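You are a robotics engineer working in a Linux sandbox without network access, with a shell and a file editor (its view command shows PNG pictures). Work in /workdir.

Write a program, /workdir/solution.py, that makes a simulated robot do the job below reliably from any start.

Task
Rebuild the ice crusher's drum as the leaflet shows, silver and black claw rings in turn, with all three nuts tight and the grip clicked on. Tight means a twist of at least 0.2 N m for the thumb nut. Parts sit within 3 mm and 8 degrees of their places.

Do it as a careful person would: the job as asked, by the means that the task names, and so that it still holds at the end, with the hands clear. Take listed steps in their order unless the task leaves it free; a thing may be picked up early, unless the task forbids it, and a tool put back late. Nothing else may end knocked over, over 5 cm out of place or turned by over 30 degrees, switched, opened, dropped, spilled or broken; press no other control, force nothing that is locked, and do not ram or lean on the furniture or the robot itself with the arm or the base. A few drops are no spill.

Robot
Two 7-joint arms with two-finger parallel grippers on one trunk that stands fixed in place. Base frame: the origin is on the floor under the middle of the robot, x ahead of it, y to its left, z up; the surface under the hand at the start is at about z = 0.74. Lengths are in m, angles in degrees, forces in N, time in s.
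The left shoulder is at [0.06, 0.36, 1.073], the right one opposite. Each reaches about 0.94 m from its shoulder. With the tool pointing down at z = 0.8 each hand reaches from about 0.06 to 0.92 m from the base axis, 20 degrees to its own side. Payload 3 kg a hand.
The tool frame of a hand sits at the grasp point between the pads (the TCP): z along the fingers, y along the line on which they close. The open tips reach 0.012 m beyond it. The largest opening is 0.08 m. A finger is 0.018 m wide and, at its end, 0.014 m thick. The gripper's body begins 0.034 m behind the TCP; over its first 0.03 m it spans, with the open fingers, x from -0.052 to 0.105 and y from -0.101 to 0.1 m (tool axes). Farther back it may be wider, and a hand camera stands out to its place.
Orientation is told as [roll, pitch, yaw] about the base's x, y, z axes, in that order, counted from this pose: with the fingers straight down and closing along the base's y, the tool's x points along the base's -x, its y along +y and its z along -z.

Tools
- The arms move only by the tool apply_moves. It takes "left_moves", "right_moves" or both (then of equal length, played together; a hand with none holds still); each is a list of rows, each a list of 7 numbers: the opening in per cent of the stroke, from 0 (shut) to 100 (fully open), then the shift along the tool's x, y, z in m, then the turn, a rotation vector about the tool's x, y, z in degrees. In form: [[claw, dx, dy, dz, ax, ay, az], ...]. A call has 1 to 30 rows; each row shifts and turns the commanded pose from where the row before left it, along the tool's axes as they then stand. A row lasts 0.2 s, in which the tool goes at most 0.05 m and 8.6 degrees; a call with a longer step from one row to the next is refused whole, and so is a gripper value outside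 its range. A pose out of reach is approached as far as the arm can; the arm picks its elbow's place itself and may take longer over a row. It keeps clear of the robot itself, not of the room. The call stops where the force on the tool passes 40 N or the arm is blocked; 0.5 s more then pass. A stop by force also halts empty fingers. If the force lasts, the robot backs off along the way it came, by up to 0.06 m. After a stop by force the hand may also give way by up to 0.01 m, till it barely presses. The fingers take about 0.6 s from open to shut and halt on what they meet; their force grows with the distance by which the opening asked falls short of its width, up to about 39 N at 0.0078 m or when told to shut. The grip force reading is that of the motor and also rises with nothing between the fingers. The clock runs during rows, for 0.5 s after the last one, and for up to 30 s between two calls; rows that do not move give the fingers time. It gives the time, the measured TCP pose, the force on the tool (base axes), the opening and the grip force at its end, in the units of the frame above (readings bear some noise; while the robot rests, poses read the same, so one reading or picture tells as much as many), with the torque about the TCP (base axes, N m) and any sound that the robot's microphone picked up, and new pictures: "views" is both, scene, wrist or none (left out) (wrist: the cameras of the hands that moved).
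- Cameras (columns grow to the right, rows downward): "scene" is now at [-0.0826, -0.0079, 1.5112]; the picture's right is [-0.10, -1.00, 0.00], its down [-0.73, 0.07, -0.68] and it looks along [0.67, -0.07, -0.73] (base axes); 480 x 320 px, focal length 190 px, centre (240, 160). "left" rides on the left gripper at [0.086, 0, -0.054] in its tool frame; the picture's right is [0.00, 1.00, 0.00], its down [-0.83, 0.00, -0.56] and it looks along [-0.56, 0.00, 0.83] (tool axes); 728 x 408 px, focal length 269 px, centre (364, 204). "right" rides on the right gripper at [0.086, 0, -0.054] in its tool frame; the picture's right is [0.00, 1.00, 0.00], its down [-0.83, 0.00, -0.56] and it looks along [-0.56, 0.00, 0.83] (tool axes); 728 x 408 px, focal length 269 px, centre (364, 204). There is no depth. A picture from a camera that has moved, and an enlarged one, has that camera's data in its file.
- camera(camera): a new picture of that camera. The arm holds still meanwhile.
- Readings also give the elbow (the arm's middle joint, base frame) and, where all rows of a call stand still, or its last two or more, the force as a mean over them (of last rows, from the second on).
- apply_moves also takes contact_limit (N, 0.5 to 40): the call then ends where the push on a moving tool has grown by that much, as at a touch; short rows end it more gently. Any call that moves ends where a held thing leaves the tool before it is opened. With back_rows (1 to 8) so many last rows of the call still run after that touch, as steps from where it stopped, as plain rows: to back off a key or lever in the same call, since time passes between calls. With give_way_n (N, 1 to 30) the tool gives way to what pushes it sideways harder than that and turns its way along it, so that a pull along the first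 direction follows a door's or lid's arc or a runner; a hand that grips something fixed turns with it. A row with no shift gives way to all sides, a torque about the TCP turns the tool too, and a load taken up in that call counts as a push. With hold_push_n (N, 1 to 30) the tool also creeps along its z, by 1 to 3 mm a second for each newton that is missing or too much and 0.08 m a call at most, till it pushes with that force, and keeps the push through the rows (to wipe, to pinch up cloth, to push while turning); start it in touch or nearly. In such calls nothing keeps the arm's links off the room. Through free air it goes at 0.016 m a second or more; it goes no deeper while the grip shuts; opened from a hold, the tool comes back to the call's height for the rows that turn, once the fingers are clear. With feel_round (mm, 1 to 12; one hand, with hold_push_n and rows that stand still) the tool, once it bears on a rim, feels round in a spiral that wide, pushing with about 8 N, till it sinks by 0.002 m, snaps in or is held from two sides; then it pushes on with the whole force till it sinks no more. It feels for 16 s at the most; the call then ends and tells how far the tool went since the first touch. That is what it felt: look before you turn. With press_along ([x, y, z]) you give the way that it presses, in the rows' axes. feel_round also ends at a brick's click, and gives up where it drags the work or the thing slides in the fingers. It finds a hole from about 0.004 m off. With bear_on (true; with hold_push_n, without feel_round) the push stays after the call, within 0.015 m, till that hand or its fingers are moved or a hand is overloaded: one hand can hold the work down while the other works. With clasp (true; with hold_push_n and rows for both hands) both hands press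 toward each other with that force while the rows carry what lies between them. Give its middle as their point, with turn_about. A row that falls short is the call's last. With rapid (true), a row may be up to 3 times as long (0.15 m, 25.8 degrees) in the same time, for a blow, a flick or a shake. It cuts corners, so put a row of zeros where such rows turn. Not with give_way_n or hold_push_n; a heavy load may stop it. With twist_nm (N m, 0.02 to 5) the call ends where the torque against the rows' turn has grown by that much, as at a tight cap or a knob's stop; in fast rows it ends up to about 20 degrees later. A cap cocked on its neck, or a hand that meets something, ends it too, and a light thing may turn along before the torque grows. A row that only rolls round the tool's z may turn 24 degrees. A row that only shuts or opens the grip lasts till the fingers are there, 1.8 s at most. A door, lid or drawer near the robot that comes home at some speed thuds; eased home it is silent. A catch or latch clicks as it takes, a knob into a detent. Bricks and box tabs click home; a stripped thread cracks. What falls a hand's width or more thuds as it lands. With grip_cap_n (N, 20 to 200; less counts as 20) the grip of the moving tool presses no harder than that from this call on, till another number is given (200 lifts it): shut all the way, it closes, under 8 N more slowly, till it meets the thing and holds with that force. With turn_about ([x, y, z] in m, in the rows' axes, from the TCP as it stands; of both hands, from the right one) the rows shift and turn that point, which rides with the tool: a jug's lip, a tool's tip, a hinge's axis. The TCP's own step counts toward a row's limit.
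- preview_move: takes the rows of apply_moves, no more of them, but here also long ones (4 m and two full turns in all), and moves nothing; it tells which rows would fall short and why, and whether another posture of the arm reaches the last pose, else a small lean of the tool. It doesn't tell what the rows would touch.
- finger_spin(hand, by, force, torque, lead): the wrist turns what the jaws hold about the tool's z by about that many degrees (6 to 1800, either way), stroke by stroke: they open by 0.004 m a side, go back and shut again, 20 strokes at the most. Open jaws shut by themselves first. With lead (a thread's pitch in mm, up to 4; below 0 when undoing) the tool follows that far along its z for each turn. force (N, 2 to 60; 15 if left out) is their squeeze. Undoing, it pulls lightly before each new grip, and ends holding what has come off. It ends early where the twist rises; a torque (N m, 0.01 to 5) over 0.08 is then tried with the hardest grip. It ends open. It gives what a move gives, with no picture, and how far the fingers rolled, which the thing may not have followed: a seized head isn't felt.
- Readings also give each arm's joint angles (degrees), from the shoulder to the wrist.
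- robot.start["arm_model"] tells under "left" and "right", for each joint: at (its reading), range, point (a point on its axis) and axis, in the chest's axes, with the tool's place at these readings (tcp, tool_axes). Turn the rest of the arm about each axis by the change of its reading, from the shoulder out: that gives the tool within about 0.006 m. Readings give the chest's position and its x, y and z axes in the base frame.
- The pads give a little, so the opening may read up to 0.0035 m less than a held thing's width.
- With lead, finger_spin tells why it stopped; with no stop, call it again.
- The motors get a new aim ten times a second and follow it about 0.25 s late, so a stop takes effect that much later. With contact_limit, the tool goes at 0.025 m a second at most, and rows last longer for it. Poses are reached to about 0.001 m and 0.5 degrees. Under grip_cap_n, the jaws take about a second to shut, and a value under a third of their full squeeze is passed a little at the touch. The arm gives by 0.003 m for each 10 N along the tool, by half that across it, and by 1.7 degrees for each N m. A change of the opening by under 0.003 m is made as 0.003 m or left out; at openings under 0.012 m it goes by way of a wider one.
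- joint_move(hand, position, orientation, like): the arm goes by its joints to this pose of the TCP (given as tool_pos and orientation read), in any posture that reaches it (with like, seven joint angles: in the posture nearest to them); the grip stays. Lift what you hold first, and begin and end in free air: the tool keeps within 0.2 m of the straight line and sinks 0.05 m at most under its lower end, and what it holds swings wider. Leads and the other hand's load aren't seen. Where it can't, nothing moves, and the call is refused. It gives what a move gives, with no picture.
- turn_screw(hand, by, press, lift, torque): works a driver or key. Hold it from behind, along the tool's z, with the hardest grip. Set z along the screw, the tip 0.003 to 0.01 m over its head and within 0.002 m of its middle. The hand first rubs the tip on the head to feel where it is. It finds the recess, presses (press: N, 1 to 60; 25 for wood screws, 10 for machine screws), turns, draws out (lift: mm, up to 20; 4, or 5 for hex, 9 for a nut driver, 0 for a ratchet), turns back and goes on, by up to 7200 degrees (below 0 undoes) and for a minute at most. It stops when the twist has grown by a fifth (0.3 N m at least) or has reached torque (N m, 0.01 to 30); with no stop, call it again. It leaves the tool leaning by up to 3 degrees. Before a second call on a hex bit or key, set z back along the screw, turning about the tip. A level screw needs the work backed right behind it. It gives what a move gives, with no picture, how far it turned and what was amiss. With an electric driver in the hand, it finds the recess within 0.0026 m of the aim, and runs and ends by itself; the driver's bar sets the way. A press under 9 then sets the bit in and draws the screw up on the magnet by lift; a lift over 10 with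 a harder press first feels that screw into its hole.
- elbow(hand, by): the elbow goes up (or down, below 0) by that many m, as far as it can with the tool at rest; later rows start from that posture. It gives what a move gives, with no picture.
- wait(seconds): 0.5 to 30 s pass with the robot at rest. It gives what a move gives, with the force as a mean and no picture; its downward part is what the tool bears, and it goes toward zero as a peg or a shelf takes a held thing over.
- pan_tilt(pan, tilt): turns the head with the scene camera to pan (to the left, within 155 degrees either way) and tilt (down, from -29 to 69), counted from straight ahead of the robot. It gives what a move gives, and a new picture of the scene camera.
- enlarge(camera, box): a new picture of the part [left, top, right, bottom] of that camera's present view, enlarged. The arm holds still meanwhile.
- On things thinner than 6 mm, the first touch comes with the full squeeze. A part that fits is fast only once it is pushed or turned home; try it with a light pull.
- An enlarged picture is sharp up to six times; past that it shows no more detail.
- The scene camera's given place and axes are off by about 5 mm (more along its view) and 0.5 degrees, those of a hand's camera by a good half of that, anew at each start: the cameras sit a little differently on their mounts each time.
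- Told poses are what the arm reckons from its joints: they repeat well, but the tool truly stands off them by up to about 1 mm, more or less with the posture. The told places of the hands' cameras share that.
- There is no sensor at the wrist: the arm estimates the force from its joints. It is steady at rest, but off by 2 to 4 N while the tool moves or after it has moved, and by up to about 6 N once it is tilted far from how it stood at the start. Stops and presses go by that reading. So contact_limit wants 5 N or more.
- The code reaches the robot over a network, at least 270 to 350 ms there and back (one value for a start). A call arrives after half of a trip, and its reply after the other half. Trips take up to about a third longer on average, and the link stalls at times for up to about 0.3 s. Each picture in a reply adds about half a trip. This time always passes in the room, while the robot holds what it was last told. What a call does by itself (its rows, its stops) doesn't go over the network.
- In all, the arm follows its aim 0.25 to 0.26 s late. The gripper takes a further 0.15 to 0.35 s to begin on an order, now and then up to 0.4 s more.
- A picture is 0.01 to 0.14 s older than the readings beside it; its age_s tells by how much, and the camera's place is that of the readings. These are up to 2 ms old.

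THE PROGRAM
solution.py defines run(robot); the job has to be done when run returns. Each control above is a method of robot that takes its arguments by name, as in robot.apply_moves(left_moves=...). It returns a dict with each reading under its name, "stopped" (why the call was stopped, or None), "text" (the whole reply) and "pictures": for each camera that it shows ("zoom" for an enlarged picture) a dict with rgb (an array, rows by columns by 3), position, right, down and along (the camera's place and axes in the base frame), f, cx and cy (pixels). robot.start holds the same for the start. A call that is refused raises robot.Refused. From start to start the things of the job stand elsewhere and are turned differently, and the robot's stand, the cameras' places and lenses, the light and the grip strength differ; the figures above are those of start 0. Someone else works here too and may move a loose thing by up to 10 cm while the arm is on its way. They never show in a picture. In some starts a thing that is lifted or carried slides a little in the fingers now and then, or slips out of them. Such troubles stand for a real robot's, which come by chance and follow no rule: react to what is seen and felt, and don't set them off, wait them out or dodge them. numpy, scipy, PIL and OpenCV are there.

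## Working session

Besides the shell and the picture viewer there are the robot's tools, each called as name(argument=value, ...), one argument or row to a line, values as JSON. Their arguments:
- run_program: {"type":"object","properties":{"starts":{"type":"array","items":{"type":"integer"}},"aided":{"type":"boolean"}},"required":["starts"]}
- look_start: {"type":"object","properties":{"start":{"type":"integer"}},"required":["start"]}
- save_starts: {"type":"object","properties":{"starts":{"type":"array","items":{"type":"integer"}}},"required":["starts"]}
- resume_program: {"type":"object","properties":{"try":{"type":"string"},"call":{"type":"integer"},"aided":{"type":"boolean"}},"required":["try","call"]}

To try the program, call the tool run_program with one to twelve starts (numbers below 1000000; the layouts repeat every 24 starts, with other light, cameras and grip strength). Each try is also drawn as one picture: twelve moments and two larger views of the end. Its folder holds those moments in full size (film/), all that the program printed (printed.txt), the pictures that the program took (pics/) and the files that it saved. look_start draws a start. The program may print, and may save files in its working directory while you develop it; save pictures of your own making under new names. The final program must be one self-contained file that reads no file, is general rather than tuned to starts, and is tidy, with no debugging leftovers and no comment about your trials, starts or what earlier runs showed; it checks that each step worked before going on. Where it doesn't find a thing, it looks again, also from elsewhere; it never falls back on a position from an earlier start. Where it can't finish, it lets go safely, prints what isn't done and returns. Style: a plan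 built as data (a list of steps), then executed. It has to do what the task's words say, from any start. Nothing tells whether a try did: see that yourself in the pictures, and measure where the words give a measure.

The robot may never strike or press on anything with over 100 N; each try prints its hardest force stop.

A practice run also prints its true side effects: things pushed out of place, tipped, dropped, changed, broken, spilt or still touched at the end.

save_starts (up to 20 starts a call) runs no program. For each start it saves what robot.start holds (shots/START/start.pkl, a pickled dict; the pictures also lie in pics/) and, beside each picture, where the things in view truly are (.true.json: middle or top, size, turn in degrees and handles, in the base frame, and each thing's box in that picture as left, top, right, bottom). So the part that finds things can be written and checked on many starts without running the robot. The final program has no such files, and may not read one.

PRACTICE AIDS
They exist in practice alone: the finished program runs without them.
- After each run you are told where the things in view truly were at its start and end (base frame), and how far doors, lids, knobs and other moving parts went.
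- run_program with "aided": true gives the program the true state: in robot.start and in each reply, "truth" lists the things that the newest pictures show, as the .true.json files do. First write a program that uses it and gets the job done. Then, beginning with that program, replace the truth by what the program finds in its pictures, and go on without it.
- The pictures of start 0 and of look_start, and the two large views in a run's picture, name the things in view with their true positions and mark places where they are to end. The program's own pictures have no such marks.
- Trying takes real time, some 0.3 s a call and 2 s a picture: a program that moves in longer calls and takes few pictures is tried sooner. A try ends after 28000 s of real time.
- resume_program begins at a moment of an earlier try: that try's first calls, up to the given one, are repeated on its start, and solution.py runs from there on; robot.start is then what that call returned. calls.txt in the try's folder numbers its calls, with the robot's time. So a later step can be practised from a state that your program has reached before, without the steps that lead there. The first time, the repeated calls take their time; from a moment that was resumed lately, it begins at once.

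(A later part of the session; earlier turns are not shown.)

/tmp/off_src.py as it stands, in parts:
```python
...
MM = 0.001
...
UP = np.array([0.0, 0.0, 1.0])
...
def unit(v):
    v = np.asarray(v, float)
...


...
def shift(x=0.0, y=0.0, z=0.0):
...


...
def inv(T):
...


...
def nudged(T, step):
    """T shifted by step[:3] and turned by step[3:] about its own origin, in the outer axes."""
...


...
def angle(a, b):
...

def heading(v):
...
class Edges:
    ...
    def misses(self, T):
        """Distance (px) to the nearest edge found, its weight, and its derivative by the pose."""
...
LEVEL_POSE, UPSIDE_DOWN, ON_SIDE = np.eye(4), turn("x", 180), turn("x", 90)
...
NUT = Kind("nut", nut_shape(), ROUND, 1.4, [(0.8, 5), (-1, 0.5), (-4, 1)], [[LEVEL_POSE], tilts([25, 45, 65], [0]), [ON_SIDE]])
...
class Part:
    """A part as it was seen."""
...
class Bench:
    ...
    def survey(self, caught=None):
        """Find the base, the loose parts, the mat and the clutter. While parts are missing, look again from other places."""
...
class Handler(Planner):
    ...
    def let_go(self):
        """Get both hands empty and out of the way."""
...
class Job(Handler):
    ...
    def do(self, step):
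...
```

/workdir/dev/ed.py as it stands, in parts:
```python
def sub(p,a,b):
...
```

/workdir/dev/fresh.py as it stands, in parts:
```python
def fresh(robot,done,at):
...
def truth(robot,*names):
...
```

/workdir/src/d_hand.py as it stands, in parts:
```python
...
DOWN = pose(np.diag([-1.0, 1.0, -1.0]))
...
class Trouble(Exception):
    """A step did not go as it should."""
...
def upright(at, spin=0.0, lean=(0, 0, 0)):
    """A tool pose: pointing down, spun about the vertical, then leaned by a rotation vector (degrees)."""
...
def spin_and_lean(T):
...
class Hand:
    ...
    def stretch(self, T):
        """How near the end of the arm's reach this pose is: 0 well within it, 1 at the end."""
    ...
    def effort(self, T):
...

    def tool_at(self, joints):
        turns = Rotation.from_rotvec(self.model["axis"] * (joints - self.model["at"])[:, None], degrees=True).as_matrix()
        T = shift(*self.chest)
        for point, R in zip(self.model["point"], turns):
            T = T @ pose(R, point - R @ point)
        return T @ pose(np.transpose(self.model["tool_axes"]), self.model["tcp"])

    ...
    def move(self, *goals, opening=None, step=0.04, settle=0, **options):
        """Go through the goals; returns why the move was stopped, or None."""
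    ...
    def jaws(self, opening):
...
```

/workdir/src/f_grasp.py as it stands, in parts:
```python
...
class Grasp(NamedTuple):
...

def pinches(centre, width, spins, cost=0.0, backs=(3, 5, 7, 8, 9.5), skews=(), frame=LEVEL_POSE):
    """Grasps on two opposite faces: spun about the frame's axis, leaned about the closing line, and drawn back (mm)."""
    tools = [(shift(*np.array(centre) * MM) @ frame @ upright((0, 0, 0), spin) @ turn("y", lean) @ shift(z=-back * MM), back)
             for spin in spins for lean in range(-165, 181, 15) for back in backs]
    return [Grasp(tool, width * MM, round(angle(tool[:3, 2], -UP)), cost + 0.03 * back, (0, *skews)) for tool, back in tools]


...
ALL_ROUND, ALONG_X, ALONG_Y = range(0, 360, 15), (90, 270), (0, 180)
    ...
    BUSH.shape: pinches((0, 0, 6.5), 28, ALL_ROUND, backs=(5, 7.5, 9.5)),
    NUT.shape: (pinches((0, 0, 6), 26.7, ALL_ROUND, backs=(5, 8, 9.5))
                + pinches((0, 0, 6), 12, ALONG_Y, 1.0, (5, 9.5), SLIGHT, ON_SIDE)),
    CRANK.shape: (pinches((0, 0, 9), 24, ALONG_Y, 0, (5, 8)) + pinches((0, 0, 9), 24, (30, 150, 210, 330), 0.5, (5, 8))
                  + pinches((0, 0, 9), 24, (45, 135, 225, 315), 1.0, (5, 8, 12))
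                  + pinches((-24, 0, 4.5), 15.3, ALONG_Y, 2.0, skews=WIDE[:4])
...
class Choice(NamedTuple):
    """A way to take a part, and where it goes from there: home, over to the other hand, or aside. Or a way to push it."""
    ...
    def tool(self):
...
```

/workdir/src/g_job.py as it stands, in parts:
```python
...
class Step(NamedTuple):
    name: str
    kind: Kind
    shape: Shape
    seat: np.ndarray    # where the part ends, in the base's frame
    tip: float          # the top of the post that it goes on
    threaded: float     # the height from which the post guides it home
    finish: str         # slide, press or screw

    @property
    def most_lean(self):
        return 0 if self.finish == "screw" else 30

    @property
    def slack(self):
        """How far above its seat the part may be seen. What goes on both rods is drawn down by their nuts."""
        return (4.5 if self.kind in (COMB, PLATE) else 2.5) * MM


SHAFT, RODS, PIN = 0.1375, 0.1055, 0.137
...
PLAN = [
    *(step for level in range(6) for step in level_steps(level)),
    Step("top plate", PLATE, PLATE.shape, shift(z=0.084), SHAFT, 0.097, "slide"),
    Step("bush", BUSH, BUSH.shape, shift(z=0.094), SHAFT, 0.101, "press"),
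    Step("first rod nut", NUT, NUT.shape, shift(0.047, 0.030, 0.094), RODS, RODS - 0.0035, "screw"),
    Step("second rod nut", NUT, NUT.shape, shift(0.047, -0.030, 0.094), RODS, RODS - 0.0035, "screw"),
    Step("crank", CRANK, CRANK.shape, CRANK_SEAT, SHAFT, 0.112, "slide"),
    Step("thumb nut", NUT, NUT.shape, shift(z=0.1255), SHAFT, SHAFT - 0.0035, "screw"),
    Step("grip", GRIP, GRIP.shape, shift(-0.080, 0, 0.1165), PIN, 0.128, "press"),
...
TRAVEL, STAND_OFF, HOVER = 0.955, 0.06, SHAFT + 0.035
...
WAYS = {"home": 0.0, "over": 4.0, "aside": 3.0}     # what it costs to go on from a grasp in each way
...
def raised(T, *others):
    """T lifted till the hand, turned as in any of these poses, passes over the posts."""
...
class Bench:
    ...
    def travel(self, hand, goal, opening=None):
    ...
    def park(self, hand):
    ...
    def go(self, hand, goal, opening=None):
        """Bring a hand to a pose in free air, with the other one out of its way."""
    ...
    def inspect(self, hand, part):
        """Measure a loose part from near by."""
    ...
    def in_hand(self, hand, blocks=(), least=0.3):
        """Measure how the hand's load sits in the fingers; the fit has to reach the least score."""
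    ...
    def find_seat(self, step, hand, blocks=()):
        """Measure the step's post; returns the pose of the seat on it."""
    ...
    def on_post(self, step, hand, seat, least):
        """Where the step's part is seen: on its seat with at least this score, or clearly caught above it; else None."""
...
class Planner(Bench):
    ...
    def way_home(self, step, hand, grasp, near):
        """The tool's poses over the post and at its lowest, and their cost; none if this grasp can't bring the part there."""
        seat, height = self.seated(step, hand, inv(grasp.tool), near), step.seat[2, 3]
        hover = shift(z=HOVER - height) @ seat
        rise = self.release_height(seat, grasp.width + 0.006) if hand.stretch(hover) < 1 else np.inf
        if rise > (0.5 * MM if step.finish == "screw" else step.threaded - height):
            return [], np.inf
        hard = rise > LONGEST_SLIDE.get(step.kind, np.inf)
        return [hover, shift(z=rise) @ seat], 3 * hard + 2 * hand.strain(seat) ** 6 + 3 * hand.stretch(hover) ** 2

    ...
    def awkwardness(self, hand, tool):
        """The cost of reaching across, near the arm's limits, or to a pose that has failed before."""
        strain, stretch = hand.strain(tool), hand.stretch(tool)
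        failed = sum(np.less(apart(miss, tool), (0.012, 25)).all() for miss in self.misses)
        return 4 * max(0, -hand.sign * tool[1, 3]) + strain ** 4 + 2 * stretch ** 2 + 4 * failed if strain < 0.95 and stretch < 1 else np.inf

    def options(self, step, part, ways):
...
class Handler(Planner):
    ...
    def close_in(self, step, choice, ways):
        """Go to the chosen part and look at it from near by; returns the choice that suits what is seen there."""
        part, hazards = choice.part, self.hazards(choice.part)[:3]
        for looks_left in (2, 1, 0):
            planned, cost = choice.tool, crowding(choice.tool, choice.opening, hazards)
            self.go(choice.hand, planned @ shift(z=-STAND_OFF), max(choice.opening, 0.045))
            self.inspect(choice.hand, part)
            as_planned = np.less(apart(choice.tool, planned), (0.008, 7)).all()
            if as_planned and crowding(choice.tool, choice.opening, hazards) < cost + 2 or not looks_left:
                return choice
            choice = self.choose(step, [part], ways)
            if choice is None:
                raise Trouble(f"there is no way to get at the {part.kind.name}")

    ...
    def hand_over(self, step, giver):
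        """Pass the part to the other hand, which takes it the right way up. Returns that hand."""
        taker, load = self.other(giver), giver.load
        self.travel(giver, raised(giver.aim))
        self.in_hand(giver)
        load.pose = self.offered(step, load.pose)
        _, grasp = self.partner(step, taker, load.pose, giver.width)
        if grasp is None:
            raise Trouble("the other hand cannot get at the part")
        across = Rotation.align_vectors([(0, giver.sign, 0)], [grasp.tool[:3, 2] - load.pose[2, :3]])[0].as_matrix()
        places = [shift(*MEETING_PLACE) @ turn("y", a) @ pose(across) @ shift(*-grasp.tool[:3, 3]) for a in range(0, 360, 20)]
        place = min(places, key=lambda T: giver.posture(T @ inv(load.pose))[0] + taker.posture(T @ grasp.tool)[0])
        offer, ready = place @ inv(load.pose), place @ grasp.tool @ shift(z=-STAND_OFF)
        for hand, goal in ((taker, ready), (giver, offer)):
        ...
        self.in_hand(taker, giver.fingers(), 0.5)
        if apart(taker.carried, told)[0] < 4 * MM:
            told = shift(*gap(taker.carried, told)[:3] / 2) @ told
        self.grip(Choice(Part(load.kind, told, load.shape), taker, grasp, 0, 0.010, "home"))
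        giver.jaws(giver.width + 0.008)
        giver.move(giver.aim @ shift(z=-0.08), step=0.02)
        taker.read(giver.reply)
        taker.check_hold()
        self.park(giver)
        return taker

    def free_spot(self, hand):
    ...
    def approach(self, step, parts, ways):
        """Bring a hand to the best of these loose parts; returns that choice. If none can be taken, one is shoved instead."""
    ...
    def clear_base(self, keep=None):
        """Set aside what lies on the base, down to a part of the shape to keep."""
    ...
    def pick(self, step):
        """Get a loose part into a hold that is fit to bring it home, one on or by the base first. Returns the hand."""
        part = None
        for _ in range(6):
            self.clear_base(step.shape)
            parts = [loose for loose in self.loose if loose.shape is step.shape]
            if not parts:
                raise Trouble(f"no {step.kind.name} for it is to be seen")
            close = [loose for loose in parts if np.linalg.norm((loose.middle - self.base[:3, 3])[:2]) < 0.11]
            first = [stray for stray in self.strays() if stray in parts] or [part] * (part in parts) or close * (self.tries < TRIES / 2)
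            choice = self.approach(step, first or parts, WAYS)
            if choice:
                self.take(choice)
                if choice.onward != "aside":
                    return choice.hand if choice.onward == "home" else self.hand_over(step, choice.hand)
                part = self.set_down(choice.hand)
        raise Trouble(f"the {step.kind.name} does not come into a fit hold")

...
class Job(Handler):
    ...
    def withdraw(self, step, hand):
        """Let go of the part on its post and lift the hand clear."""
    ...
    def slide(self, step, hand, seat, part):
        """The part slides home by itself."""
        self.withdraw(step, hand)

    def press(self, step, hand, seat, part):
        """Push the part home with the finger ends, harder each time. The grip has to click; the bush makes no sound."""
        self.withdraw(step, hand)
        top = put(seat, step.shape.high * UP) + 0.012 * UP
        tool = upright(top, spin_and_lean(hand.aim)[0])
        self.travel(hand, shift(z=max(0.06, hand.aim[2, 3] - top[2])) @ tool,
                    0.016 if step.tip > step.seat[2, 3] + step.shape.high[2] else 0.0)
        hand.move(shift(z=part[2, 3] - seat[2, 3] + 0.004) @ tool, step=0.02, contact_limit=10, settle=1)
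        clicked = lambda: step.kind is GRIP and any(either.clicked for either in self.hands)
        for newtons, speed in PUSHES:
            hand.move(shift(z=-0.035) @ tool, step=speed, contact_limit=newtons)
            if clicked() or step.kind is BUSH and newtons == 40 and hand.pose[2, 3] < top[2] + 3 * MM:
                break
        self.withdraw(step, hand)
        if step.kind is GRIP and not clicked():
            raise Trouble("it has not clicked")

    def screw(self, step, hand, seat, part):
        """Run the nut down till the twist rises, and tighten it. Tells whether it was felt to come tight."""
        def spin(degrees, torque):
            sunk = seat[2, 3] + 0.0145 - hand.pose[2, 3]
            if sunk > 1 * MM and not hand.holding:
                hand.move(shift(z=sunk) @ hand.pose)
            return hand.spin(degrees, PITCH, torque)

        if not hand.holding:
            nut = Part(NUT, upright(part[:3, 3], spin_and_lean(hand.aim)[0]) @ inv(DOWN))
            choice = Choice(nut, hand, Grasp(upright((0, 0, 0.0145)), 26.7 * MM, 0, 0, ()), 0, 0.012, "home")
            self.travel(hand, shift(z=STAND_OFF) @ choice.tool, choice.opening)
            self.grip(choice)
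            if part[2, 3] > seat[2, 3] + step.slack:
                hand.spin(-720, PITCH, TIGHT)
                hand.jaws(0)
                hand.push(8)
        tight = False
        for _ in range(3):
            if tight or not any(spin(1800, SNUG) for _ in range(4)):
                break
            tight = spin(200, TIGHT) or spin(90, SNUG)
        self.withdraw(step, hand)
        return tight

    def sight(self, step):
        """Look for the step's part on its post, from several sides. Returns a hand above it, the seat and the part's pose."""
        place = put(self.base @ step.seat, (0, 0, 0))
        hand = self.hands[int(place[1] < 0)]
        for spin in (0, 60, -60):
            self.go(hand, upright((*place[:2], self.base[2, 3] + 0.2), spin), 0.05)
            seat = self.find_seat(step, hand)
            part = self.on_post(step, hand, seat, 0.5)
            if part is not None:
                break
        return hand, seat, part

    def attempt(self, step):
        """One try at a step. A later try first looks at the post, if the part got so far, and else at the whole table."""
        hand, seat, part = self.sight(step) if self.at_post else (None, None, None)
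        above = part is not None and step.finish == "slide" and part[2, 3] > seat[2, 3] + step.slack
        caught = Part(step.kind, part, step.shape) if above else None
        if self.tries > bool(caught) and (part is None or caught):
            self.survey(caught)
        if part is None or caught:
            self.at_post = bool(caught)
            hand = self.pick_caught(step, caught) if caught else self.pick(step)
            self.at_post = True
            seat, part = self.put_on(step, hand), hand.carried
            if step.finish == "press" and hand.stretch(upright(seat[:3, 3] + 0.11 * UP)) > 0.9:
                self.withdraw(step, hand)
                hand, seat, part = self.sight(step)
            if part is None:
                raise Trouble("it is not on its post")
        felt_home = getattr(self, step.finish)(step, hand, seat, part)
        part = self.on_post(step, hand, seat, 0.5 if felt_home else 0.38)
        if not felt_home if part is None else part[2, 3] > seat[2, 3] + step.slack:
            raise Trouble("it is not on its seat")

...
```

```bash
cd /workdir && cat src/c_parts.py; cat dev/final.sh dev/rc.sh dev/x2.py dev/p.sh dev/ed.py; ls dev; cat dev/rc_head.py 2>/dev/null | head -80
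```

```text
# ---------------------------------------------------------------- the parts

def ring_shape(phase):
    claw = np.array([(6.25, 11.45), (7.95, 19.6), (3.1, 29.0), (-8.25, 33.2), (-5.2, 24.6), (-5.85, 10.8)])
    star = np.vstack([claw @ turn("z", phase + a)[:2, :2].T for a in range(0, 360, 60)])
    return Shape([prism(star, 0, 5), lathe([(5, 13.05), (13.4, 13.05), (14, 12.45)])],
                 [lathe([(0, 9.4), (0.8, 8.5), (14, 8.5)], 6, 30)])


def rod_holes(x, top):
    return [lathe([(0, 5.4), (0.8, 4.6), (top, 4.6)], at=(x, y)) for y in (-30, 30)]


def comb_shape():
    tooth = rounded([(-8, 15.8, 0), (-30.7, 4, 1), (-30.7, -3.9, 1), (-8, -9.7, 0)])
    return Shape([prism(box(-8, 8, -38, 38, 6.1), 0, 14), prism(tooth, 6.9, 11.6)], rod_holes(0, 14))


def plate_shape():
    half = [(56, 39, 6.2), (38, 39, 4.2), (38, 20, 4.2), (-20, 20, 10)]
    outline = rounded(half + [(x, -y, r) for x, y, r in half[::-1]])
    return Shape([prism(outline, 0, 10)], rod_holes(47, 10) + [lathe([(0, 10.3), (10, 10.3)])])


def bush_shape():
    return Shape([lathe([(-9, 9), (-8, 10), (0, 10)]), lathe([(0, 14), (13, 14)])],
                 [lathe([(-9, 7.3), (-8.1, 6.4), (13, 6.4)])])


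def nut_shape():
    return Shape([lathe([(0, 12.6), (1.1, 13.7), (10.9, 13.7), (12, 12.6)])], [lathe([(0, 4.35), (12, 4.35)])])


def crank_shape():
    arm = rounded([(-9, 7.2, 0), (-89.6, 8.9, 8.1), (-89.6, -8.9, 8.1), (-9, -7.2, 0)])
    return Shape([prism(arm, 0, 9), lathe([(0, 12), (18, 12)]), lathe([(9, 4), (27.3, 4), (29.7, 2.5)], at=(-80, 0))],
                 [lathe([(0, 6.37), (18, 6.37)], 4, 45)])


def grip_shape():
    return Shape([lathe([(0, 9), (3.6, 10.8), (4.8, 11), (33, 11), (34.6, 10.7), (40, 8)])], [lathe([(0, 5.3), (1, 4.3), (22, 4.3)])])


def base_shape():
    rods = [lathe([(0, 4), (103.8, 4), (105.5, 3)], at=(47, y)) for y in (-30, 30)]
    shaft = [lathe([(0, 8.1), (82, 8.1), (84, 6.65)], 6, 30), lathe([(84, 6), (106.8, 6), (107.8, 5)]),
             lathe([(107.8, 5.87), (125.4, 5.87)], 4, 45), lathe([(125.4, 4), (135.8, 4), (137.5, 3)])]
    return Shape([prism(box(-54.8, 69.7, -49.6, 49.6, 1.5), -14, 0), *rods, *shaft], cell=0.6)


def pads_shape(opening):
    """Both finger ends, drawn with z along the closing line."""
    side = rounded([(8.8, -12, 4.6), (8.8, 5.45, 0), (-8.8, 5.45, 0), (-8.8, -12, 4.6)])
    slab = lambda outline, a, b: [prism(outline, *np.sort(sign * (opening / MM / 2 + np.array([a, b])))) for sign in (1, -1)]
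    return Shape(slab(side, 0, 9.5) + slab(side, 9.5, 14.3), blank=slab(box(-10, 10, 5.2, 8), 8.5, 16))


def finger_shape(pad):
    """The finger on the tool's +y side, from its pad's face; with pad False, only what lies behind the pad."""
    stem = [(-36, box(-11, 11, 14, 26.5)), (-21, box(-11, 11, 14, 26.5)), (-5, box(-9.5, 9.5, 7.5, 15))]
    end = [(-6, box(-9.4, 9.4, -0.5, 15)), (9, box(-9.4, 9.4, -0.5, 15)), (12.6, box(-7, 7, -0.5, 15))]
    return Shape([stem, end] if pad else [stem], cell=0.5, spacing=50)


FINGER, FINGER_STEM = finger_shape(True), finger_shape(False)
PADS_IN_TOOL = pose([[1, 0, 0], [0, 0, 1], [0, -1, 0]])
BASE = base_shape()
CLEATS = Shape([prism(box(*sides), -14, -8) for sides in (
    (-40, 55, 51, 57), (-40, 55, -57, -51), (-62, -56, -40, 40), (71.5, 77.5, -40, 40))], cell=1.0)
#!/bin/bash
cd /workdir; cat src/{a_geom,b_vision,c_parts,d_hand,e_find,f_grasp,g_job,h_run}.py > solution.py; python3 -c "import solution"; python3 dev/unused.py; wc -l solution.py; md5sum solution.py
#!/bin/bash
# rc.sh exp.py START : dev build for resuming a clean run; exp gets fresh(robot, done, (x, y, yaw)) -> Job
cd /workdir; python3 - <<P
import pickle
s=pickle.load(open('shots/$2/start.pkl','rb'))
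pickle.dump({'arm_model':s['arm_model'],'chest position':s['chest position'],'pictures':{k:dict(f=p['f'],cx=p['cx'],cy=p['cy'],rgb=p['rgb']*0) for k,p in s['pictures'].items()}},open('/tmp/st0.pkl','wb'))
P
cat dev/fresh.py dev/$1 > dev/_tmp.py; dev/mk.sh _tmp.py /tmp/st0.pkl
def run(robot):
    job=fresh(robot,18,(0.7075,-0.035,-90.3))
    job.survey()
    try: job.attempt(PLAN[18])
    except Trouble as t: print('TROUBLE',t); [state(h) for h in job.hands]
    job.let_go()
    print(truth(robot,'crank'))
    hand=job.hands[1]; step=PLAN[17]
    def nutpic(n):
        hand,seat,part=job.sight(step); snap(n,hand.look_at(NUT.shape,seat,0.01)); return hand,seat,part
    nutpic('before')
    tool=min((job.base@upright((-0.08,0,0.132),a) for a in ALONG_Y),key=hand.effort)
    job.go(hand,shift(z=0.05)@tool,0.055); hand.move(tool,contact_limit=8,step=0.01,settle=1); state(hand,'down')
    hand.jaws(0); state(hand,'shut'); print(truth(robot,'crank'))
    hand.jaws(0.04); hand.move(shift(z=0.05)@tool); print(truth(robot,'crank'))
    hand,seat,part=nutpic('after')
    print(job.screw(step,hand,seat,part)); print(truth(robot,'crank'))
    nutpic('again')
#!/bin/bash
# p.sh RUN START : compact print of a run's log
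sed -e 's/stopped in row [0-9]* ([a-z]* hand): the force on the tool changed by as much as was asked; the commanded pose now lies on the row.s line, as far along as the tool got/TOUCH/' -e 's/  */ /g' /workdir/runs/$(printf %03d $1)_start$2/printed.txt | cut -c1-${3:-220}
def sub(p,a,b):
    p='/workdir/src/'+p; s=open(p).read(); assert s.count(a)==1,(p,s.count(a),a); open(p,'w').write(s.replace(a,b))
_tmp.py
base.py
base0.pkl
base1.pkl
base2.pkl
black_p.pkl
bush_p.pkl
comb_p.pkl
crank_p.pkl
d001_inhand.jpg
d002_inhand.jpg
d003_inhand.jpg
d004_inhand.jpg
dbg.py
e.py
e1.py
e10.py
e11.py
e12.py
e2.py
e3.py
e4.py
e5.py
e6.py
e7.py
e8.py
e9.py
ed.py
final.sh
found0.pkl
found1.pkl
found10.pkl
found11.pkl
found2.pkl
found3.pkl
found4.pkl
found5.pkl
found6.pkl
found7.pkl
found8.pkl
found9.pkl
fresh.py
full.py
grip_p.pkl
lay
leaf.png
lib.py
lib2.py
m.png
m1.png
m2.png
mk.sh
mont.py
mounts.pkl
nut_p.pkl
off.py
p.sh
picof.py
plate_p.pkl
rc.sh
rect.py
rs.sh
silver_p.pkl
sv.py
sv2.py
t1.py
t10.py
t11.py
t12.py
t13.py
t14.py
t15.py
t16.py
t2.py
t20.py
t21.py
t22.py
t23.py
t24.py
t25.py
t26.py
t27.py
t28.py
t29.py
t3.py
t30.py
t31.py
t32.py
t33.py
t34.py
t35.py
t36.py
t37.py
t38.py
t39.py
t4.py
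t40.py
t41.py
t42.py
t43.py
t44.py
t45.py
t46.py
t47.py
t48.py
t49.py
t5.py
t50.py
t51.py
t52.py
t53.py
t6.py
t7.py
t8.py
t9.py
tr.py
trace.py
unused.py
x1.py
x2.py
```

```bash
cd /workdir && cat dev/fresh.py dev/mk.sh dev/trace.py dev/full.py dev/off.py dev/t28.py; sed -n 1,75p src/e_find.py; dev/p.sh 31 12 | tail -20; dev/p.sh 31 14 | tail -30
```

```text
def fresh(robot,done,at):
    class R:
        def __getattr__(s,n): return getattr(robot,n)
    r=R(); r.start={**robot.wait(seconds=0.5),**STATE}
    job=Job(r); job.base=shift(at[0],at[1],0.7655)@turn('z',at[2]); job.done=PLAN[:done]
    for h in job.hands:
        h.opening=min(h.width,STROKE); h.move(raised(h.aim))
    job.calibrate(); return job
def truth(robot,*names):
    return [(x['name'],x['centre'],x['yaw']) for x in robot.camera(camera='scene').get('truth',[]) if any(n in x['name'] for n in names)]
#!/bin/bash
# dev build: sources + tracing + experiment; optional 2nd arg = state pickle to embed as STATE
cd /workdir; cat src/a_geom.py src/b_vision.py src/c_parts.py src/d_hand.py src/e_find.py src/f_grasp.py src/g_job.py dev/dbg.py dev/trace.py > solution.py
if [ -n "$2" ]; then python3 -c "
import base64,zlib,sys
print('import base64,zlib\nSTATE=pickle.loads(zlib.decompress(base64.b64decode(%r)))'%base64.b64encode(zlib.compress(open('$2','rb').read())))" >> solution.py; fi
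cat dev/$1 >> solution.py; python3 -c "import solution"

# ---- tracing (dev only)
_log=[]; _Fit=Fit; _fits=[]
class Fit(_Fit):
    def __init__(s,*a,**k):
        super().__init__(*a,**k); _fits.append(s); del _fits[:-120]
def _now(job): return max(h.reply['time_s'] for h in job.hands)
def _wrap(cls,name,after):
    f=getattr(cls,name)
    def g(self,*a,**k):
        del _fits[:]
        try: r=f(self,*a,**k)
        except Trouble as t:
            if name in ('inspect','in_hand'): after(self,None,*a,**k)
            raise
        after(self,r,*a,**k); return r
    setattr(cls,name,g)
def _best(T=None):
    c=[f for f in _fits if T is not None and np.allclose(f.pose,T)]
    return c[-1] if c else max(_fits,key=lambda f:f.score)
def _snapfit(n,f): snap(n,f.views[0],[(f.shape,f.pose)])
def _ins(j,r,hand,part,*a):
    f=_best(part.pose); _snapfit('inspect',f); print('  inspect %.2f'%f.score,show(f.pose),'shade %.2f'%part.shade(f.views[0]) if part.kind is RING else '')
_held=[None]
def _inh(j,r,hand,*a,**k):
    f=_best(); _snapfit('inhand',f); print('  inhand %.2f'%f.score,show(inv(f.views[0].tool)@f.pose@inv(_held[0])),'w %.1f'%(hand.width*1000))
_ih=Bench.in_hand
def _ih2(j,hand,*a): _held[0]=hand.load.pose; return _ih(j,hand,*a)
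Bench.in_hand=_ih2
def _fb(j,r,step,hand,*a):
    for sh in (BASE,CRANK.shape):
        c=[f for f in _fits if f.shape is sh]
        if c: f=max(c,key=lambda f:f.score); _snapfit('base',f); print('  base %.2f'%f.score,show(f.pose))
def _ck(j,r,step,hand,seat,*a):
    f=_best(r); _snapfit('check',f); print('  check %.2f'%f.score,show(inv(seat)@f.pose))
def _po(j,r,step,hand,*a): print('  on post at %.1f'%((step.seat[2,3]+(inv(r)@hand.carried)[2,3])*1000))
def _sd(j,r,hand): print('%.0fs set down'%_now(j),r.kind.name,show(r.pose),'tool',show(hand.pose@DOWN))
def _hb(j,r): print('%.0fs holds base'%_now(j),show(r.carried),r.force)
def _rn(j,r,*a): print('%.0fs renested'%_now(j),show(j.base))
def _pa(j,r,step,*a):
    pass
def tell(j,c):
    part,hand,g=c[:3]; T=c.tool; sp,ln=spin_and_lean(T)
    return ' '.join(map(str,(hand.side,c.onward,'at',np.round(T[:3,3]*1000),'spin %.0f'%sp,np.round(ln[:2]),'in part',np.round(g.tool[:3,3]*1000),'lean',g.lean,'skew',c.skew,'w %.0f open %.0f'%(g.width*1000,c.opening*1000),'crowd %.1f'%crowding(T,c.opening,j.hazards(part)),'' if c.push is None else np.round(c.push*1000))))
def _ch(j,r,step,*a,**k): print('%.0fs %s:'%(_now(j),step.name),tell(j,r) if r else 'NO CHOICE')
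def _sv(j,r,*a,**k):
    print('survey %.0fs'%_now(j),show(j.base),len(j.loose),'of',len(PLAN)-len(j.done),'dark',np.round(sorted(p.darkest for p in j.loose if p.kind is RING),1),*['\n    NEW %s%s %s tilt %.0f m%.2f%s'%(p.kind.name,'S' if p.shape is SILVER else '',np.round(put(inv(j.base),p.middle)*1000),angle(p.pose[:3,2],UP),p.merit,' STRAY' if p in j.strays() else '') for p in j.loose if _before and not any(q.shape is p.shape and np.linalg.norm(q.middle-p.middle)<0.005 for q in _before)])
    im=np.full((640,1200,3),255,np.uint8); px=lambda p:(int((0.6-p[1])*1000),int((1.0-p[0])*1000))
    for p in j.mat: cv2.circle(im,px(p),1,(255,230,210),-1)
    for p in j.clutter[np.argsort(j.clutter[:,2])]: cv2.circle(im,px(p),3,cv2.applyColorMap(np.uint8([[min(255,(p[2]-0.74)*1500)]]),cv2.COLORMAP_TURBO)[0,0].tolist(),-1)
    for q in j.loose+j.built():
        for p in q.points(): cv2.circle(im,px(p),1,(150,150,150) if q.shape is SILVER else (0,0,0),-1)
    _n[0]+=1; cv2.imwrite('d%03d_map.jpg'%_n[0],im)
def _cal(h,r): f=_best(); _snapfit('pads',f); print('mount',h.side,show(h.mount),'%.2f'%f.score)
for n,a in (('inspect',_ins),('in_hand',_inh),('find_seat',_fb),('on_post',_ck),('put_on',_po),('set_down',_sd),('hold_base',_hb),('nestle',_rn),('choose',_ch),('survey',_sv)): _wrap(next(c for c in Job.__mro__ if n in vars(c)),n,a)
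_wrap(Hand,'calibrate',_cal)
_calls=[0]; _read=Hand.read
def _rd(h,reply):
    _read(h,reply)
    if reply.get('stopped') and 'fingers rolled' not in reply['text'] or 'thud' in reply['text'] or 'heard' in reply['text'] or 'crack' in reply['text']:
        print('   !',h.side[0],'%.0fs'%reply['time_s'],h.pose[:3,3]*1000,'F',h.force,'w %.1f'%(h.width*1000),re.sub(r'stopped in row.*changed by as much.*got','TOUCH',' '.join(extra(reply)))[:260])
    ey=h.sign*reply[h.side+'_elbow'][1]
    if ey>0.47 or 'leant' in reply['text']: print('   ! elbow',h.side[0],'%.0fs'%reply['time_s'],'%.3f'%ey,h.joints,'leant' in reply['text'])
    return reply
Hand.read=_rd
_fp=find_parts
def find_parts(views,*a,**k):
    _n[0]+=1; pickle.dump([(v.rgb,v.camera,v.told,v.f,v.centre) for v in views],open('d%03d_views.pkl'%_n[0],'wb')); return _fp(views,*a,**k)
_ARM={'left':(np.array([0,0,1.073]),dict(at=[5.48,-8.67,4.8,125.17,0.8,63.47,9.85],range=[[-164,164],[-99,99],[-164,164],[6,174],[-164,164],[-33,179],[-209,119]],point=[[0.06,0.36,0.0],[0.06,0.36,0.0],[0.0126,0.3646,0.3124],[0.0928,0.3499,0.3248],[0.4674,0.2836,0.2271],[0.4674,0.2836,0.2271],[0.5541,0.2685,0.1201]],axis=[[0,0,-1.0],[0.0955,0.9954,0],[0.1501,-0.0144,-0.9886],[0.1775,0.984,0.0126],[-0.8815,0.1533,0.4466],[0.1714,0.9852,0.0001],[-0.0001,-0.0001,1.0]],tcp=[0.5541,0.2685,0.0201],tool_axes=[[-1.0,0.0004,-0.0001],[0.0004,1.0,0.0001],[0.0001,0.0001,-1.0]])),
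'right':(np.array([0,0,1.073]),dict(at=[13.58,3.97,5.02,115.19,-0.39,60.83,18.78],range=[[-164,164],[-99,99],[-164,164],[6,174],[-164,164],[-33,179],[-209,119]],point=[[0.06,-0.36,0.0],[0.06,-0.36,0.0],[0.0813,-0.3549,0.3152],[0.1593,-0.3286,0.3096],[0.515,-0.2082,0.1946],[0.515,-0.2082,0.1946],[0.5984,-0.1799,0.0876]],axis=[[0,0,1.0],[-0.2348,0.972,0],[0.0673,0.0163,0.9976],[-0.3187,0.9478,0.0061],[0.8269,0.2812,-0.487],[-0.3219,0.9468,0.0001],[0.0003,0.0002,-1.0]],tcp=[0.5984,-0.1799,-0.0124],tool_axes=[[-1.0,0.0001,-0.0003],[0.0001,1.0,0.0002],[0.0003,0.0002,-1.0]]))}
def save_state(j,tag): pickle.dump(_state(j),open('state_%s.pkl'%tag,'wb'))
def _state(j):
    return dict(at_post=j.at_post,tries=j.tries,lost=getattr(j,'lost',[]),nest=j.nest,base=j.base,done=len(j.done),mat=j.mat.astype(np.float32),clutter=j.clutter.astype(np.float32),loose=[(p.kind.name,p.pose,p.shape is SILVER) for p in j.loose],
      hands=[{k:v for k,v in vars(h).items() if k not in('robot','reply','load')} for h in j.hands],t=_now(j))
def load_state(robot,S):
    j=Job.__new__(Job); j.hands=[]; j.tries=0; j.misses=[]; j.lost=S.get('lost',[]); j.at_post=False; j.nest=S.get("nest"); KN={s.kind.name:s.kind for s in PLAN}
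    for d in S['hands']:
        h=Hand.__new__(Hand); h.clicked=False; h.load=None; h.offering=False; h.heights=[]; vars(h).update(d); h.robot=robot; h.chest,h.model=_ARM[h.side] if 'model' not in d else (h.chest,h.model); h.rest=upright((0.40, 0.42 * h.sign, 1.03)); h.reply={'time_s':S['t'],h.side+'_elbow':[0,0.36*h.sign,1.4]}; j.hands.append(h)
    j.base,j.done,j.mat,j.clutter,j.loose=S['base'],PLAN[:S['done']],S['mat'].astype(float),S['clutter'].astype(float),[]
    for n,T,sv in S['loose']:
        p=Part(KN[n],T); p.shape=SILVER if sv else p.shape; p.settle(); j.loose.append(p)
    return j
_mv=Hand.move
def _move(h,*goals,**k):
    r=_mv(h,*goals,**k)
    if r=='it fell short': print('   ! short',h.side[0],'%.0fs'%h.reply['time_s'],show(h.pose@DOWN),'goal',show(goals[-1]@DOWN),h.joints,' '.join(extra(h.reply))[:400])
    return r
Hand.move=_move
_push=Hand.push
def _pu(h,n,*a,**k):
    z=h.pose[:3,3]*1000; _push(h,n,*a,**k); print('   push',n,k,z,'->',h.pose[:3,3]*1000,h.force,' '.join(extra(h.reply))[:200])
Hand.push=_pu
_spin=Hand.spin
def _sp(h,*a):
    r=_spin(h,*a); print('   spin %.0fs'%h.reply['time_s'],h.pose[:3,3]*1000,h.reply[h.side+'_torque'],' '.join(extra(h.reply))[:200]); return r
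Hand.spin=_sp
_do=Job.do
def _d(j,step): _do(j,step); save_state(j,'%02d'%len(j.done))
Job.do=_d
_att=Job.attempt
def _a(j,*a,**k):
    if j.tries: save_state(j,'%02d_t%d'%(len(j.done),j.tries))
    try: _att(j,*a,**k)
    except Trouble: raise
    except Exception:
        import traceback; print(traceback.format_exc(limit=-4)); raise
Job.attempt=_a
import warnings; warnings.simplefilter('ignore')
_truth=[]; _call=Hand.call
def _cl(h,control,**a):
    r=_call(h,control,**a)
    if control=='camera' and r.get('truth'): _truth.append(r['truth'])
    return r
Hand.call=_cl
_fp2=_fp
def find_parts(views,wanted,*a):
    _n[0]+=1
    pickle.dump(dict(views=[(cv2.imencode('.png',v.rgb)[1],v.camera,v.told,v.f,v.centre) for v in views],truth=_truth[-len(views):],wanted={k.name:n for k,n in wanted.items()},
        state=_state(_job[0])),open('d%03d_views.pkl'%_n[0],'wb'))
    return _fp2(views,wanted,*a)
_job=[None]; _srv=Bench.survey
_before=[]
def _srv2(j,*a,**k): _job[0]=j; _before[:]=j.loose; return _srv(j,*a,**k)
Bench.survey=_srv2

_scr=scrutinised
def scrutinised(part,views,others):
    _n[0]+=1
    pickle.dump(dict(views=[(cv2.imencode('.png',v.rgb)[1],v.camera,v.told,v.f,v.centre) for v in views],kind=part.kind.name,pose=part.pose,truth=_truth[-1:]),open('d%03d_close.pkl'%_n[0],'wb'))
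    r=_scr(part,views,others); f=_fits[-1]; _snapfit('scrut',f)
    print('  scrutiny',part.kind.name,np.round(part.middle*1000),'tilt %.0f merit %.2f ->'%(angle(part.pose[:3,2],UP),part.merit),np.round(put(f.pose,part.shape.middle)*1000),'tilt %.0f score %.2f'%(angle(f.pose[:3,2],UP),np.mean([x.score for x in _fits[-len(views):]])),'ok' if r else 'NO')
    return r


def run(robot):
    job = Job(robot)
    try:
        job.calibrate()
        job.persist("making room", job.make_room)
        for step in PLAN:
            job.do(step)
        print("The drum is rebuilt.")
    except Trouble as trouble:
        print(f"Stopped: {trouble}. Not done: {', '.join(step.name for step in PLAN[len(job.done):])}.")
    job.let_go()
import sys,glob
sys.path.insert(0,'/workdir/dev')
src=''.join(open(f'/workdir/{f}.py').read() for f in 'src/a_geom src/b_vision src/c_parts src/d_hand src/e_find src/f_grasp src/g_job dev/dbg dev/trace'.split())
open('/tmp/off_src.py','w').write(src); exec(compile(src,'/tmp/off_src.py','exec'))
from mont import mont
def JOB(run,tag,start='*'): return load_state(None,pickle.load(open(glob.glob(f'/workdir/runs/{run:03d}_start{start}/state_{tag}.pkl')[0],'rb')))
# offline plan through a layout
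from off import *
import time,sys
def LAY(s): return load_state(None,pickle.load(open(f'/workdir/dev/lay/{s}/state_00.pkl','rb')))
if __name__=='__main__':
  for s in sys.argv[1:]:
    j=LAY(s); print('=====',s,np.round(j.base[:3,3]*1000))
    for step in PLAN:
        t=time.time(); parts=[p for p in j.loose if p.shape is step.shape]
        r=next(j.choices(step,parts,WAYS),None); t=time.time()-t
        if r is None:
            print(step.name,'NONE %.0fs'%t,np.round(parts[0].middle*1000)); j.loose.remove(parts[0])
        else:
            if r[0]>3 or t>10: print(step.name,'cost %.1f %.0fs'%(r[0],t),tell(j,r[1]))
            j.loose.remove(r[1].part)
        j.done.append(step)


# ---------------------------------------------------------------- finding parts

TABLE, MAT, NEST = 0.740, 0.012, 0.011
CELL, LEVEL, BINS = 1.25 * MM, 4 * MM, 8
SIDES = unit(np.c_[np.vstack([(0.001, 0.0013), ngon(0.45, 8, 20)]), np.ones(9)])
LEVEL_POSE, UPSIDE_DOWN, ON_SIDE = np.eye(4), turn("x", 180), turn("x", 90)


def tilts(degrees, directions):
    return [turn("z", a) @ turn("x", d) @ turn("z", -a) for d in degrees for a in directions]


def propped(period):
    """Every tilt, about 25 degrees apart, for a shape with this symmetry."""
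    return [T for d in range(22, 170, 23) for T in tilts([d], np.arange(0, period, 26 / np.sin(np.radians(d))))]


class Stencil:
    """A shape in one lie on a level plane: its pose, some inner points, and the spins that make a difference."""

    def __init__(self, shape, lie, period):
        T = shift(*-put(lie, shape.middle)) @ lie
        self.shape, self.pose = shape, shift(z=-put(T, shape.points)[:, 2].min()) @ T
        inner, period = put(self.pose, shape.bulk), period if abs(lie[2, 2]) > 0.999 else 360
        inner = inner[inner[:, 2] < 25 * MM]
        self.inner = inner[np.linspace(0, len(inner) - 1, 14).astype(int)[1:-1]]
        self.reach = np.linalg.norm(put(self.pose, shape.points)[:, :2], axis=1).max()
        self.spins = np.linspace(0, period, int(np.ceil(np.radians(period) * self.reach / (2.6 * MM))), endpoint=False)

    @lru_cache(maxsize=None)
    def edges(self, side):
        """Edge points that show from one of the SIDES, and their directions."""
        index = self.shape.outline(put(inv(self.pose), 10 * SIDES[side]))
        points, tangents = put(self.pose, self.shape.points[index]), self.shape.tangents[index] @ self.pose[:3, :3].T
        keep = (np.abs(tangents[:, 2]) < 0.8) & (points[:, 2] < 70 * MM)
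        points, directions = points[keep], np.arctan2(tangents[keep, 1], tangents[keep, 0])
        chosen = scattered(np.c_[points / self.reach, np.cos(2 * directions), np.sin(2 * directions)], 48)
        return points[chosen], directions[chosen]


class Kind:
    """A sort of part.

    period is its symmetry about its own axis, lies lists the ways it may rest with the likelier ones first,
    twins are turns that a picture may confuse with the true pose, and tint bounds its colour against the mat's,
    as log2 of red to green, blue to green, and green.
    """

    def __init__(self, name, shape, period, sure, tint, lies, twins=()):
        self.name, self.shape, self.period, self.sure, self.lies = name, shape, period, sure, [*lies, propped(period)]
        self.tint, self.twins = np.array(tint).T, [LEVEL_POSE, *twins]

    @lru_cache(maxsize=None)
    def stencils(self, stage):
        return [Stencil(self.shape, lie, self.period) for lie in self.lies[stage]]


ROUND, EIGHT_WAYS = 1e-3, range(0, 360, 45)
METAL, TEAL = [(-0.1, 0.6), (-0.6, 0.2), (-1.3, 2)], [(-1.2, -0.1), (-0.4, 0.1), (-3, -0.2)]
SILVER, BLACK = ring_shape(30), ring_shape(0)
STAND = Kind("base", BASE, 360, 1.0, TEAL, [[LEVEL_POSE], [], []],
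             [about(BASE.middle, turn("z", a)) for a in (-6, -3, 3, 6, 174, 177, 180, 183, 186)])
PLATE = Kind("top plate", plate_shape(), 360, 1.1, TEAL, [[LEVEL_POSE], tilts([14], EIGHT_WAYS), []])
CRANK = Kind("crank", crank_shape(), 360, 1.05, METAL,
             [[LEVEL_POSE], tilts([9], (90, 270)) + tilts([18], EIGHT_WAYS), tilts([90], (0, 180))])
COMB = Kind("comb", comb_shape(), 360, 1.2, METAL, [[LEVEL_POSE], tilts([18], EIGHT_WAYS), [UPSIDE_DOWN, turn("y", 90)]],
            [turn("z", 180), about((0, 0, 0.007), UPSIDE_DOWN)])
RING = Kind("ring", BLACK, 60, 0.85, [(-0.3, 0.9), (-0.9, 0.5), (-6, 2)],
            [[LEVEL_POSE], tilts([18], (0, 30)), [UPSIDE_DOWN] + tilts([158], (0, 30))])
NUT = Kind("nut", nut_shape(), ROUND, 1.4, [(0.8, 5), (-1, 0.5), (-4, 1)], [[LEVEL_POSE], tilts([25, 45, 65], [0]), [ON_SIDE]])
BUSH = Kind("bush", bush_shape(), ROUND, 1.35, [(0, 1.3), (-3, -0.15), (-2.5, 2)],
            [[LEVEL_POSE, UPSIDE_DOWN], tilts([25, 45, 135, 155], [0]), tilts([70, 90], [0])],
            [about((0, 0, 0.002), UPSIDE_DOWN)])
comb 1: the comb has left the fingers
black ring 2: the hand was stopped on its way: stopped in row 11 (left hand): the held thing left the tool; the commanded pose is now the measured one
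comb 6: it is not on its seat
first rod nut: the nut does not come into a fit hold
first rod nut: the nut does not come into a fit hold
first rod nut: the nut does not come into a fit hold
first rod nut: the nut does not come into a fit hold
first rod nut: the nut does not come into a fit hold
first rod nut: the nut does not come into a fit hold
first rod nut: the nut does not come into a fit hold
first rod nut: the nut does not come into a fit hold
Stopped: first rod nut failed 8 times. Not done: first rod nut, second rod nut, crank, thumb nut, grip.
comb 1: the comb is not where it was seen
grip: the hand was stopped on its way: it fell short
grip: the hand was stopped on its way: it fell short
grip: the hand was stopped on its way: it fell short
grip: the hand was stopped on its way: it fell short
grip: the hand was stopped on its way: it fell short
grip: the hand was stopped on its way: it fell short
grip: the hand was stopped on its way: it fell short
grip: the hand was stopped on its way: it fell short
Stopped: grip failed 8 times. Not done: grip.
```

```bash
cd /workdir/dev && cat > /tmp/e1.py <<'EOF'
from ed import sub
# far nut
sub('f_grasp.py','''def pinches(centre, width, spins, cost=0.0, backs=(3, 5, 7, 8, 9.5), skews=(), frame=LEVEL_POSE):''',
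'''def pinches(centre, width, spins, cost=0.0, backs=(3, 5, 7, 8, 9.5), skews=(), frame=LEVEL_POSE, leans=range(-165, 181, 15)):''')
sub('f_grasp.py','for spin in spins for lean in range(-165, 181, 15) for back in backs]','for spin in spins for lean in leans for back in backs]')
sub('f_grasp.py','''backs=(5, 8, 9.5))
                + pinches((0, 0, 6), 12,''','''backs=(5, 8, 9.5))
                + pinches((0, 0, 6), 26.7, ALL_ROUND, 0.8, (8, 9.5), leans=(-3, 3))
                + pinches((0, 0, 6), 26.7, ALL_ROUND, 1.8, (8, 9.5), leans=(-5, 5))
                + pinches((0, 0, 6), 12,''')
sub('g_job.py','return 0 if self.finish == "screw" else 30','return 5 if self.kind is NUT else 30')
sub('g_job.py','if rise > (0.5 * MM if step.finish == "screw" else','if rise > (0.5 * MM if step.kind is NUT else')
sub('g_job.py','finish: str         # slide, press or screw','finish: str         # slide, press, screw or clamp')
sub('g_job.py','SHAFT, SHAFT - 0.0035, "screw")','SHAFT, SHAFT - 0.0035, "clamp")')
sub('d_hand.py','''    def tool_at(self, joints):''','''    def eased(self, T):
        """T leaned about the TCP just so far that it lies safely within the arm's reach."""
        axis = unit(np.cross(T[:3, 3] - self.shoulder, UP))
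        leaned = (nudged(T, np.r_[0, 0, 0, axis * np.radians(degrees)]) for degrees in range(10))
        return next((S for S in leaned if self.stretch(S) < 0.75), T)

    def tool_at(self, joints):''')
sub('g_job.py','self.go(hand, upright((*place[:2], self.base[2, 3] + 0.2), spin), 0.05)','self.go(hand, hand.eased(upright((*place[:2], self.base[2, 3] + 0.2), spin)), 0.05)')
sub('g_job.py','''            nut = Part(NUT, upright(part[:3, 3], spin_and_lean(hand.aim)[0]) @ inv(DOWN))
            choice = Choice(nut, hand, Grasp(upright((0, 0, 0.0145)), 26.7 * MM, 0, 0, ()), 0, 0.012, "home")
            self.travel(hand, shift(z=STAND_OFF) @ choice.tool, choice.opening)
''','''            tool = hand.eased(upright(part[:3, 3] + 0.0145 * UP, spin_and_lean(hand.aim)[0]))
            choice = Choice(Part(NUT, part), hand, Grasp(inv(part) @ tool, 26.7 * MM, 0, 0, ()), 0, 0.012, "home")
            self.go(hand, tool @ shift(z=-STAND_OFF), choice.opening)
''')
sub('g_job.py','''"""Run the nut down till the twist rises, and tighten it. Tells whether it was felt to come tight."""''','''"""Run the nut down till the twist rises, and tighten it."""''')
sub('g_job.py','''        self.withdraw(step, hand)
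        return tight
''','''        self.withdraw(step, hand)
        if not tight:
            raise Trouble("it has not come tight")

    def straighten(self):
        """Pinch the crank's pin till the crank lies in line with the base. Returns how far it was out, in degrees."""
        pinch, out = upright((-0.080, 0, PIN - 0.005)), []
        hand = min(self.hands, key=lambda hand: hand.effort(self.base @ pinch))
        for _ in range(3):
            self.go(hand, shift(z=STAND_OFF) @ self.base @ pinch, 0.055)
            crank = self.find_seat(PLAN[-1], hand)
            out.append(abs(heading((inv(self.base) @ crank)[:3, 0])))
            if out[-1] < 1:
                break
            if not hand.move(self.base @ pinch, contact_limit=8, step=0.01, settle=1):
                hand.jaws(0)
                hand.jaws(0.04)
        hand.move(raised(hand.aim))
        return out[0]

    def clamp(self, step, hand, seat, part):
        """Screw the nut down on the crank. That drags the crank round by the play of its square, so it is set straight again."""
        self.screw(step, hand, seat, part)
        above = hand.aim
        if self.straighten() > 4:
            self.screw(step, hand, seat, seat)
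            self.straighten()
        self.go(hand, above)
''')
sub('g_job.py','''        felt_home = getattr(self, step.finish)(step, hand, seat, part)
        part = self.on_post(step, hand, seat, 0.5 if felt_home else 0.38)
''','''        getattr(self, step.finish)(step, hand, seat, part)
        felt_home = step.kind is NUT
        part = self.on_post(step, hand, seat, 0.5 if felt_home else 0.38)
''')
# asides get dearer
sub('g_job.py','''        for _ in range(6):
            self.clear_base(step.shape)''','''        for asides in range(6):
            self.clear_base(step.shape)''')
sub('g_job.py','choice = self.approach(step, first or parts, WAYS)','choice = self.approach(step, first or parts, {**WAYS, "aside": WAYS["aside"] + max(0, asides - 1)})')
# stand-off not reached
sub('g_job.py','''            self.go(choice.hand, planned @ shift(z=-STAND_OFF), max(choice.opening, 0.045))
            self.inspect(choice.hand, part)
''','''            try:
                self.go(choice.hand, planned @ shift(z=-STAND_OFF), max(choice.opening, 0.045))
            except Trouble:
                self.misses.append(planned)
                raise
            self.inspect(choice.hand, part)
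''')
sub('g_job.py','''        self.travel(giver, raised(giver.aim))
        self.in_hand(giver)
        load.pose''','''        self.park(giver)
        self.in_hand(giver)
        load.pose''')
sub('g_job.py','''        return 4 * max(0, -hand.sign * tool[1, 3]) + strain ** 4 + 2 * stretch ** 2 + 4 * failed if strain < 0.95 and stretch < 1 else np.inf
''','''        wound = strain * (1 + angle(tool[:3, 2], -UP) / 150)
        return 4 * max(0, -hand.sign * tool[1, 3]) + wound ** 4 + 2 * stretch ** 2 + 4 * failed if strain < 0.95 and stretch < 1 else np.inf
''')
EOF
python3 /tmp/e1.py 2>&1 || (cp /tmp/e1.py . && python3 e1.py); cd /workdir; git diff --stat 2>/dev/null; diff -r src src_bak_031 | head -5; sed -n 880,892p runs/031_start12/calls.txt | cut -c1-160
```

```text
Traceback (most recent call last):
  File "/tmp/e1.py", line 1, in <module>
    from ed import sub
ModuleNotFoundError: No module named 'ed'
diff -r src/d_hand.py src_bak_031/d_hand.py
137,142d136
<     def eased(self, T):
<         """T leaned about the TCP just so far that it lies safely within the arm's reach."""
<         axis = unit(np.cross(T[:3, 3] - self.shoulder, UP))
880 1666.8 s camera
881 1668.4 s apply_moves
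882 1668.7 s camera
883 1671.0 s apply_moves
884 1671.3 s camera
885 1672.8 s apply_moves
886 1673.1 s camera
887 1681.1 s preview_move
888 1684.5 s apply_moves
889 1684.8 s enlarge
890 1686.8 s apply_moves
891 1690.1 s apply_moves
892 1691.5 s apply_moves
```

```bash
cd /workdir && cat > dev/x3.py <<'EOF'
def run(robot):
    job=fresh(robot,14,(0.758,0.064,-90))
    job.survey()
    try:
        for step in PLAN[14:]:
            job.do(step); print(step.name,'DONE',truth(robot,'crank'))
    except Trouble as t: print('TROUBLE',t)
    job.let_go()
EOF
dev/rc.sh x3.py 12
```

```text
(no output)
```

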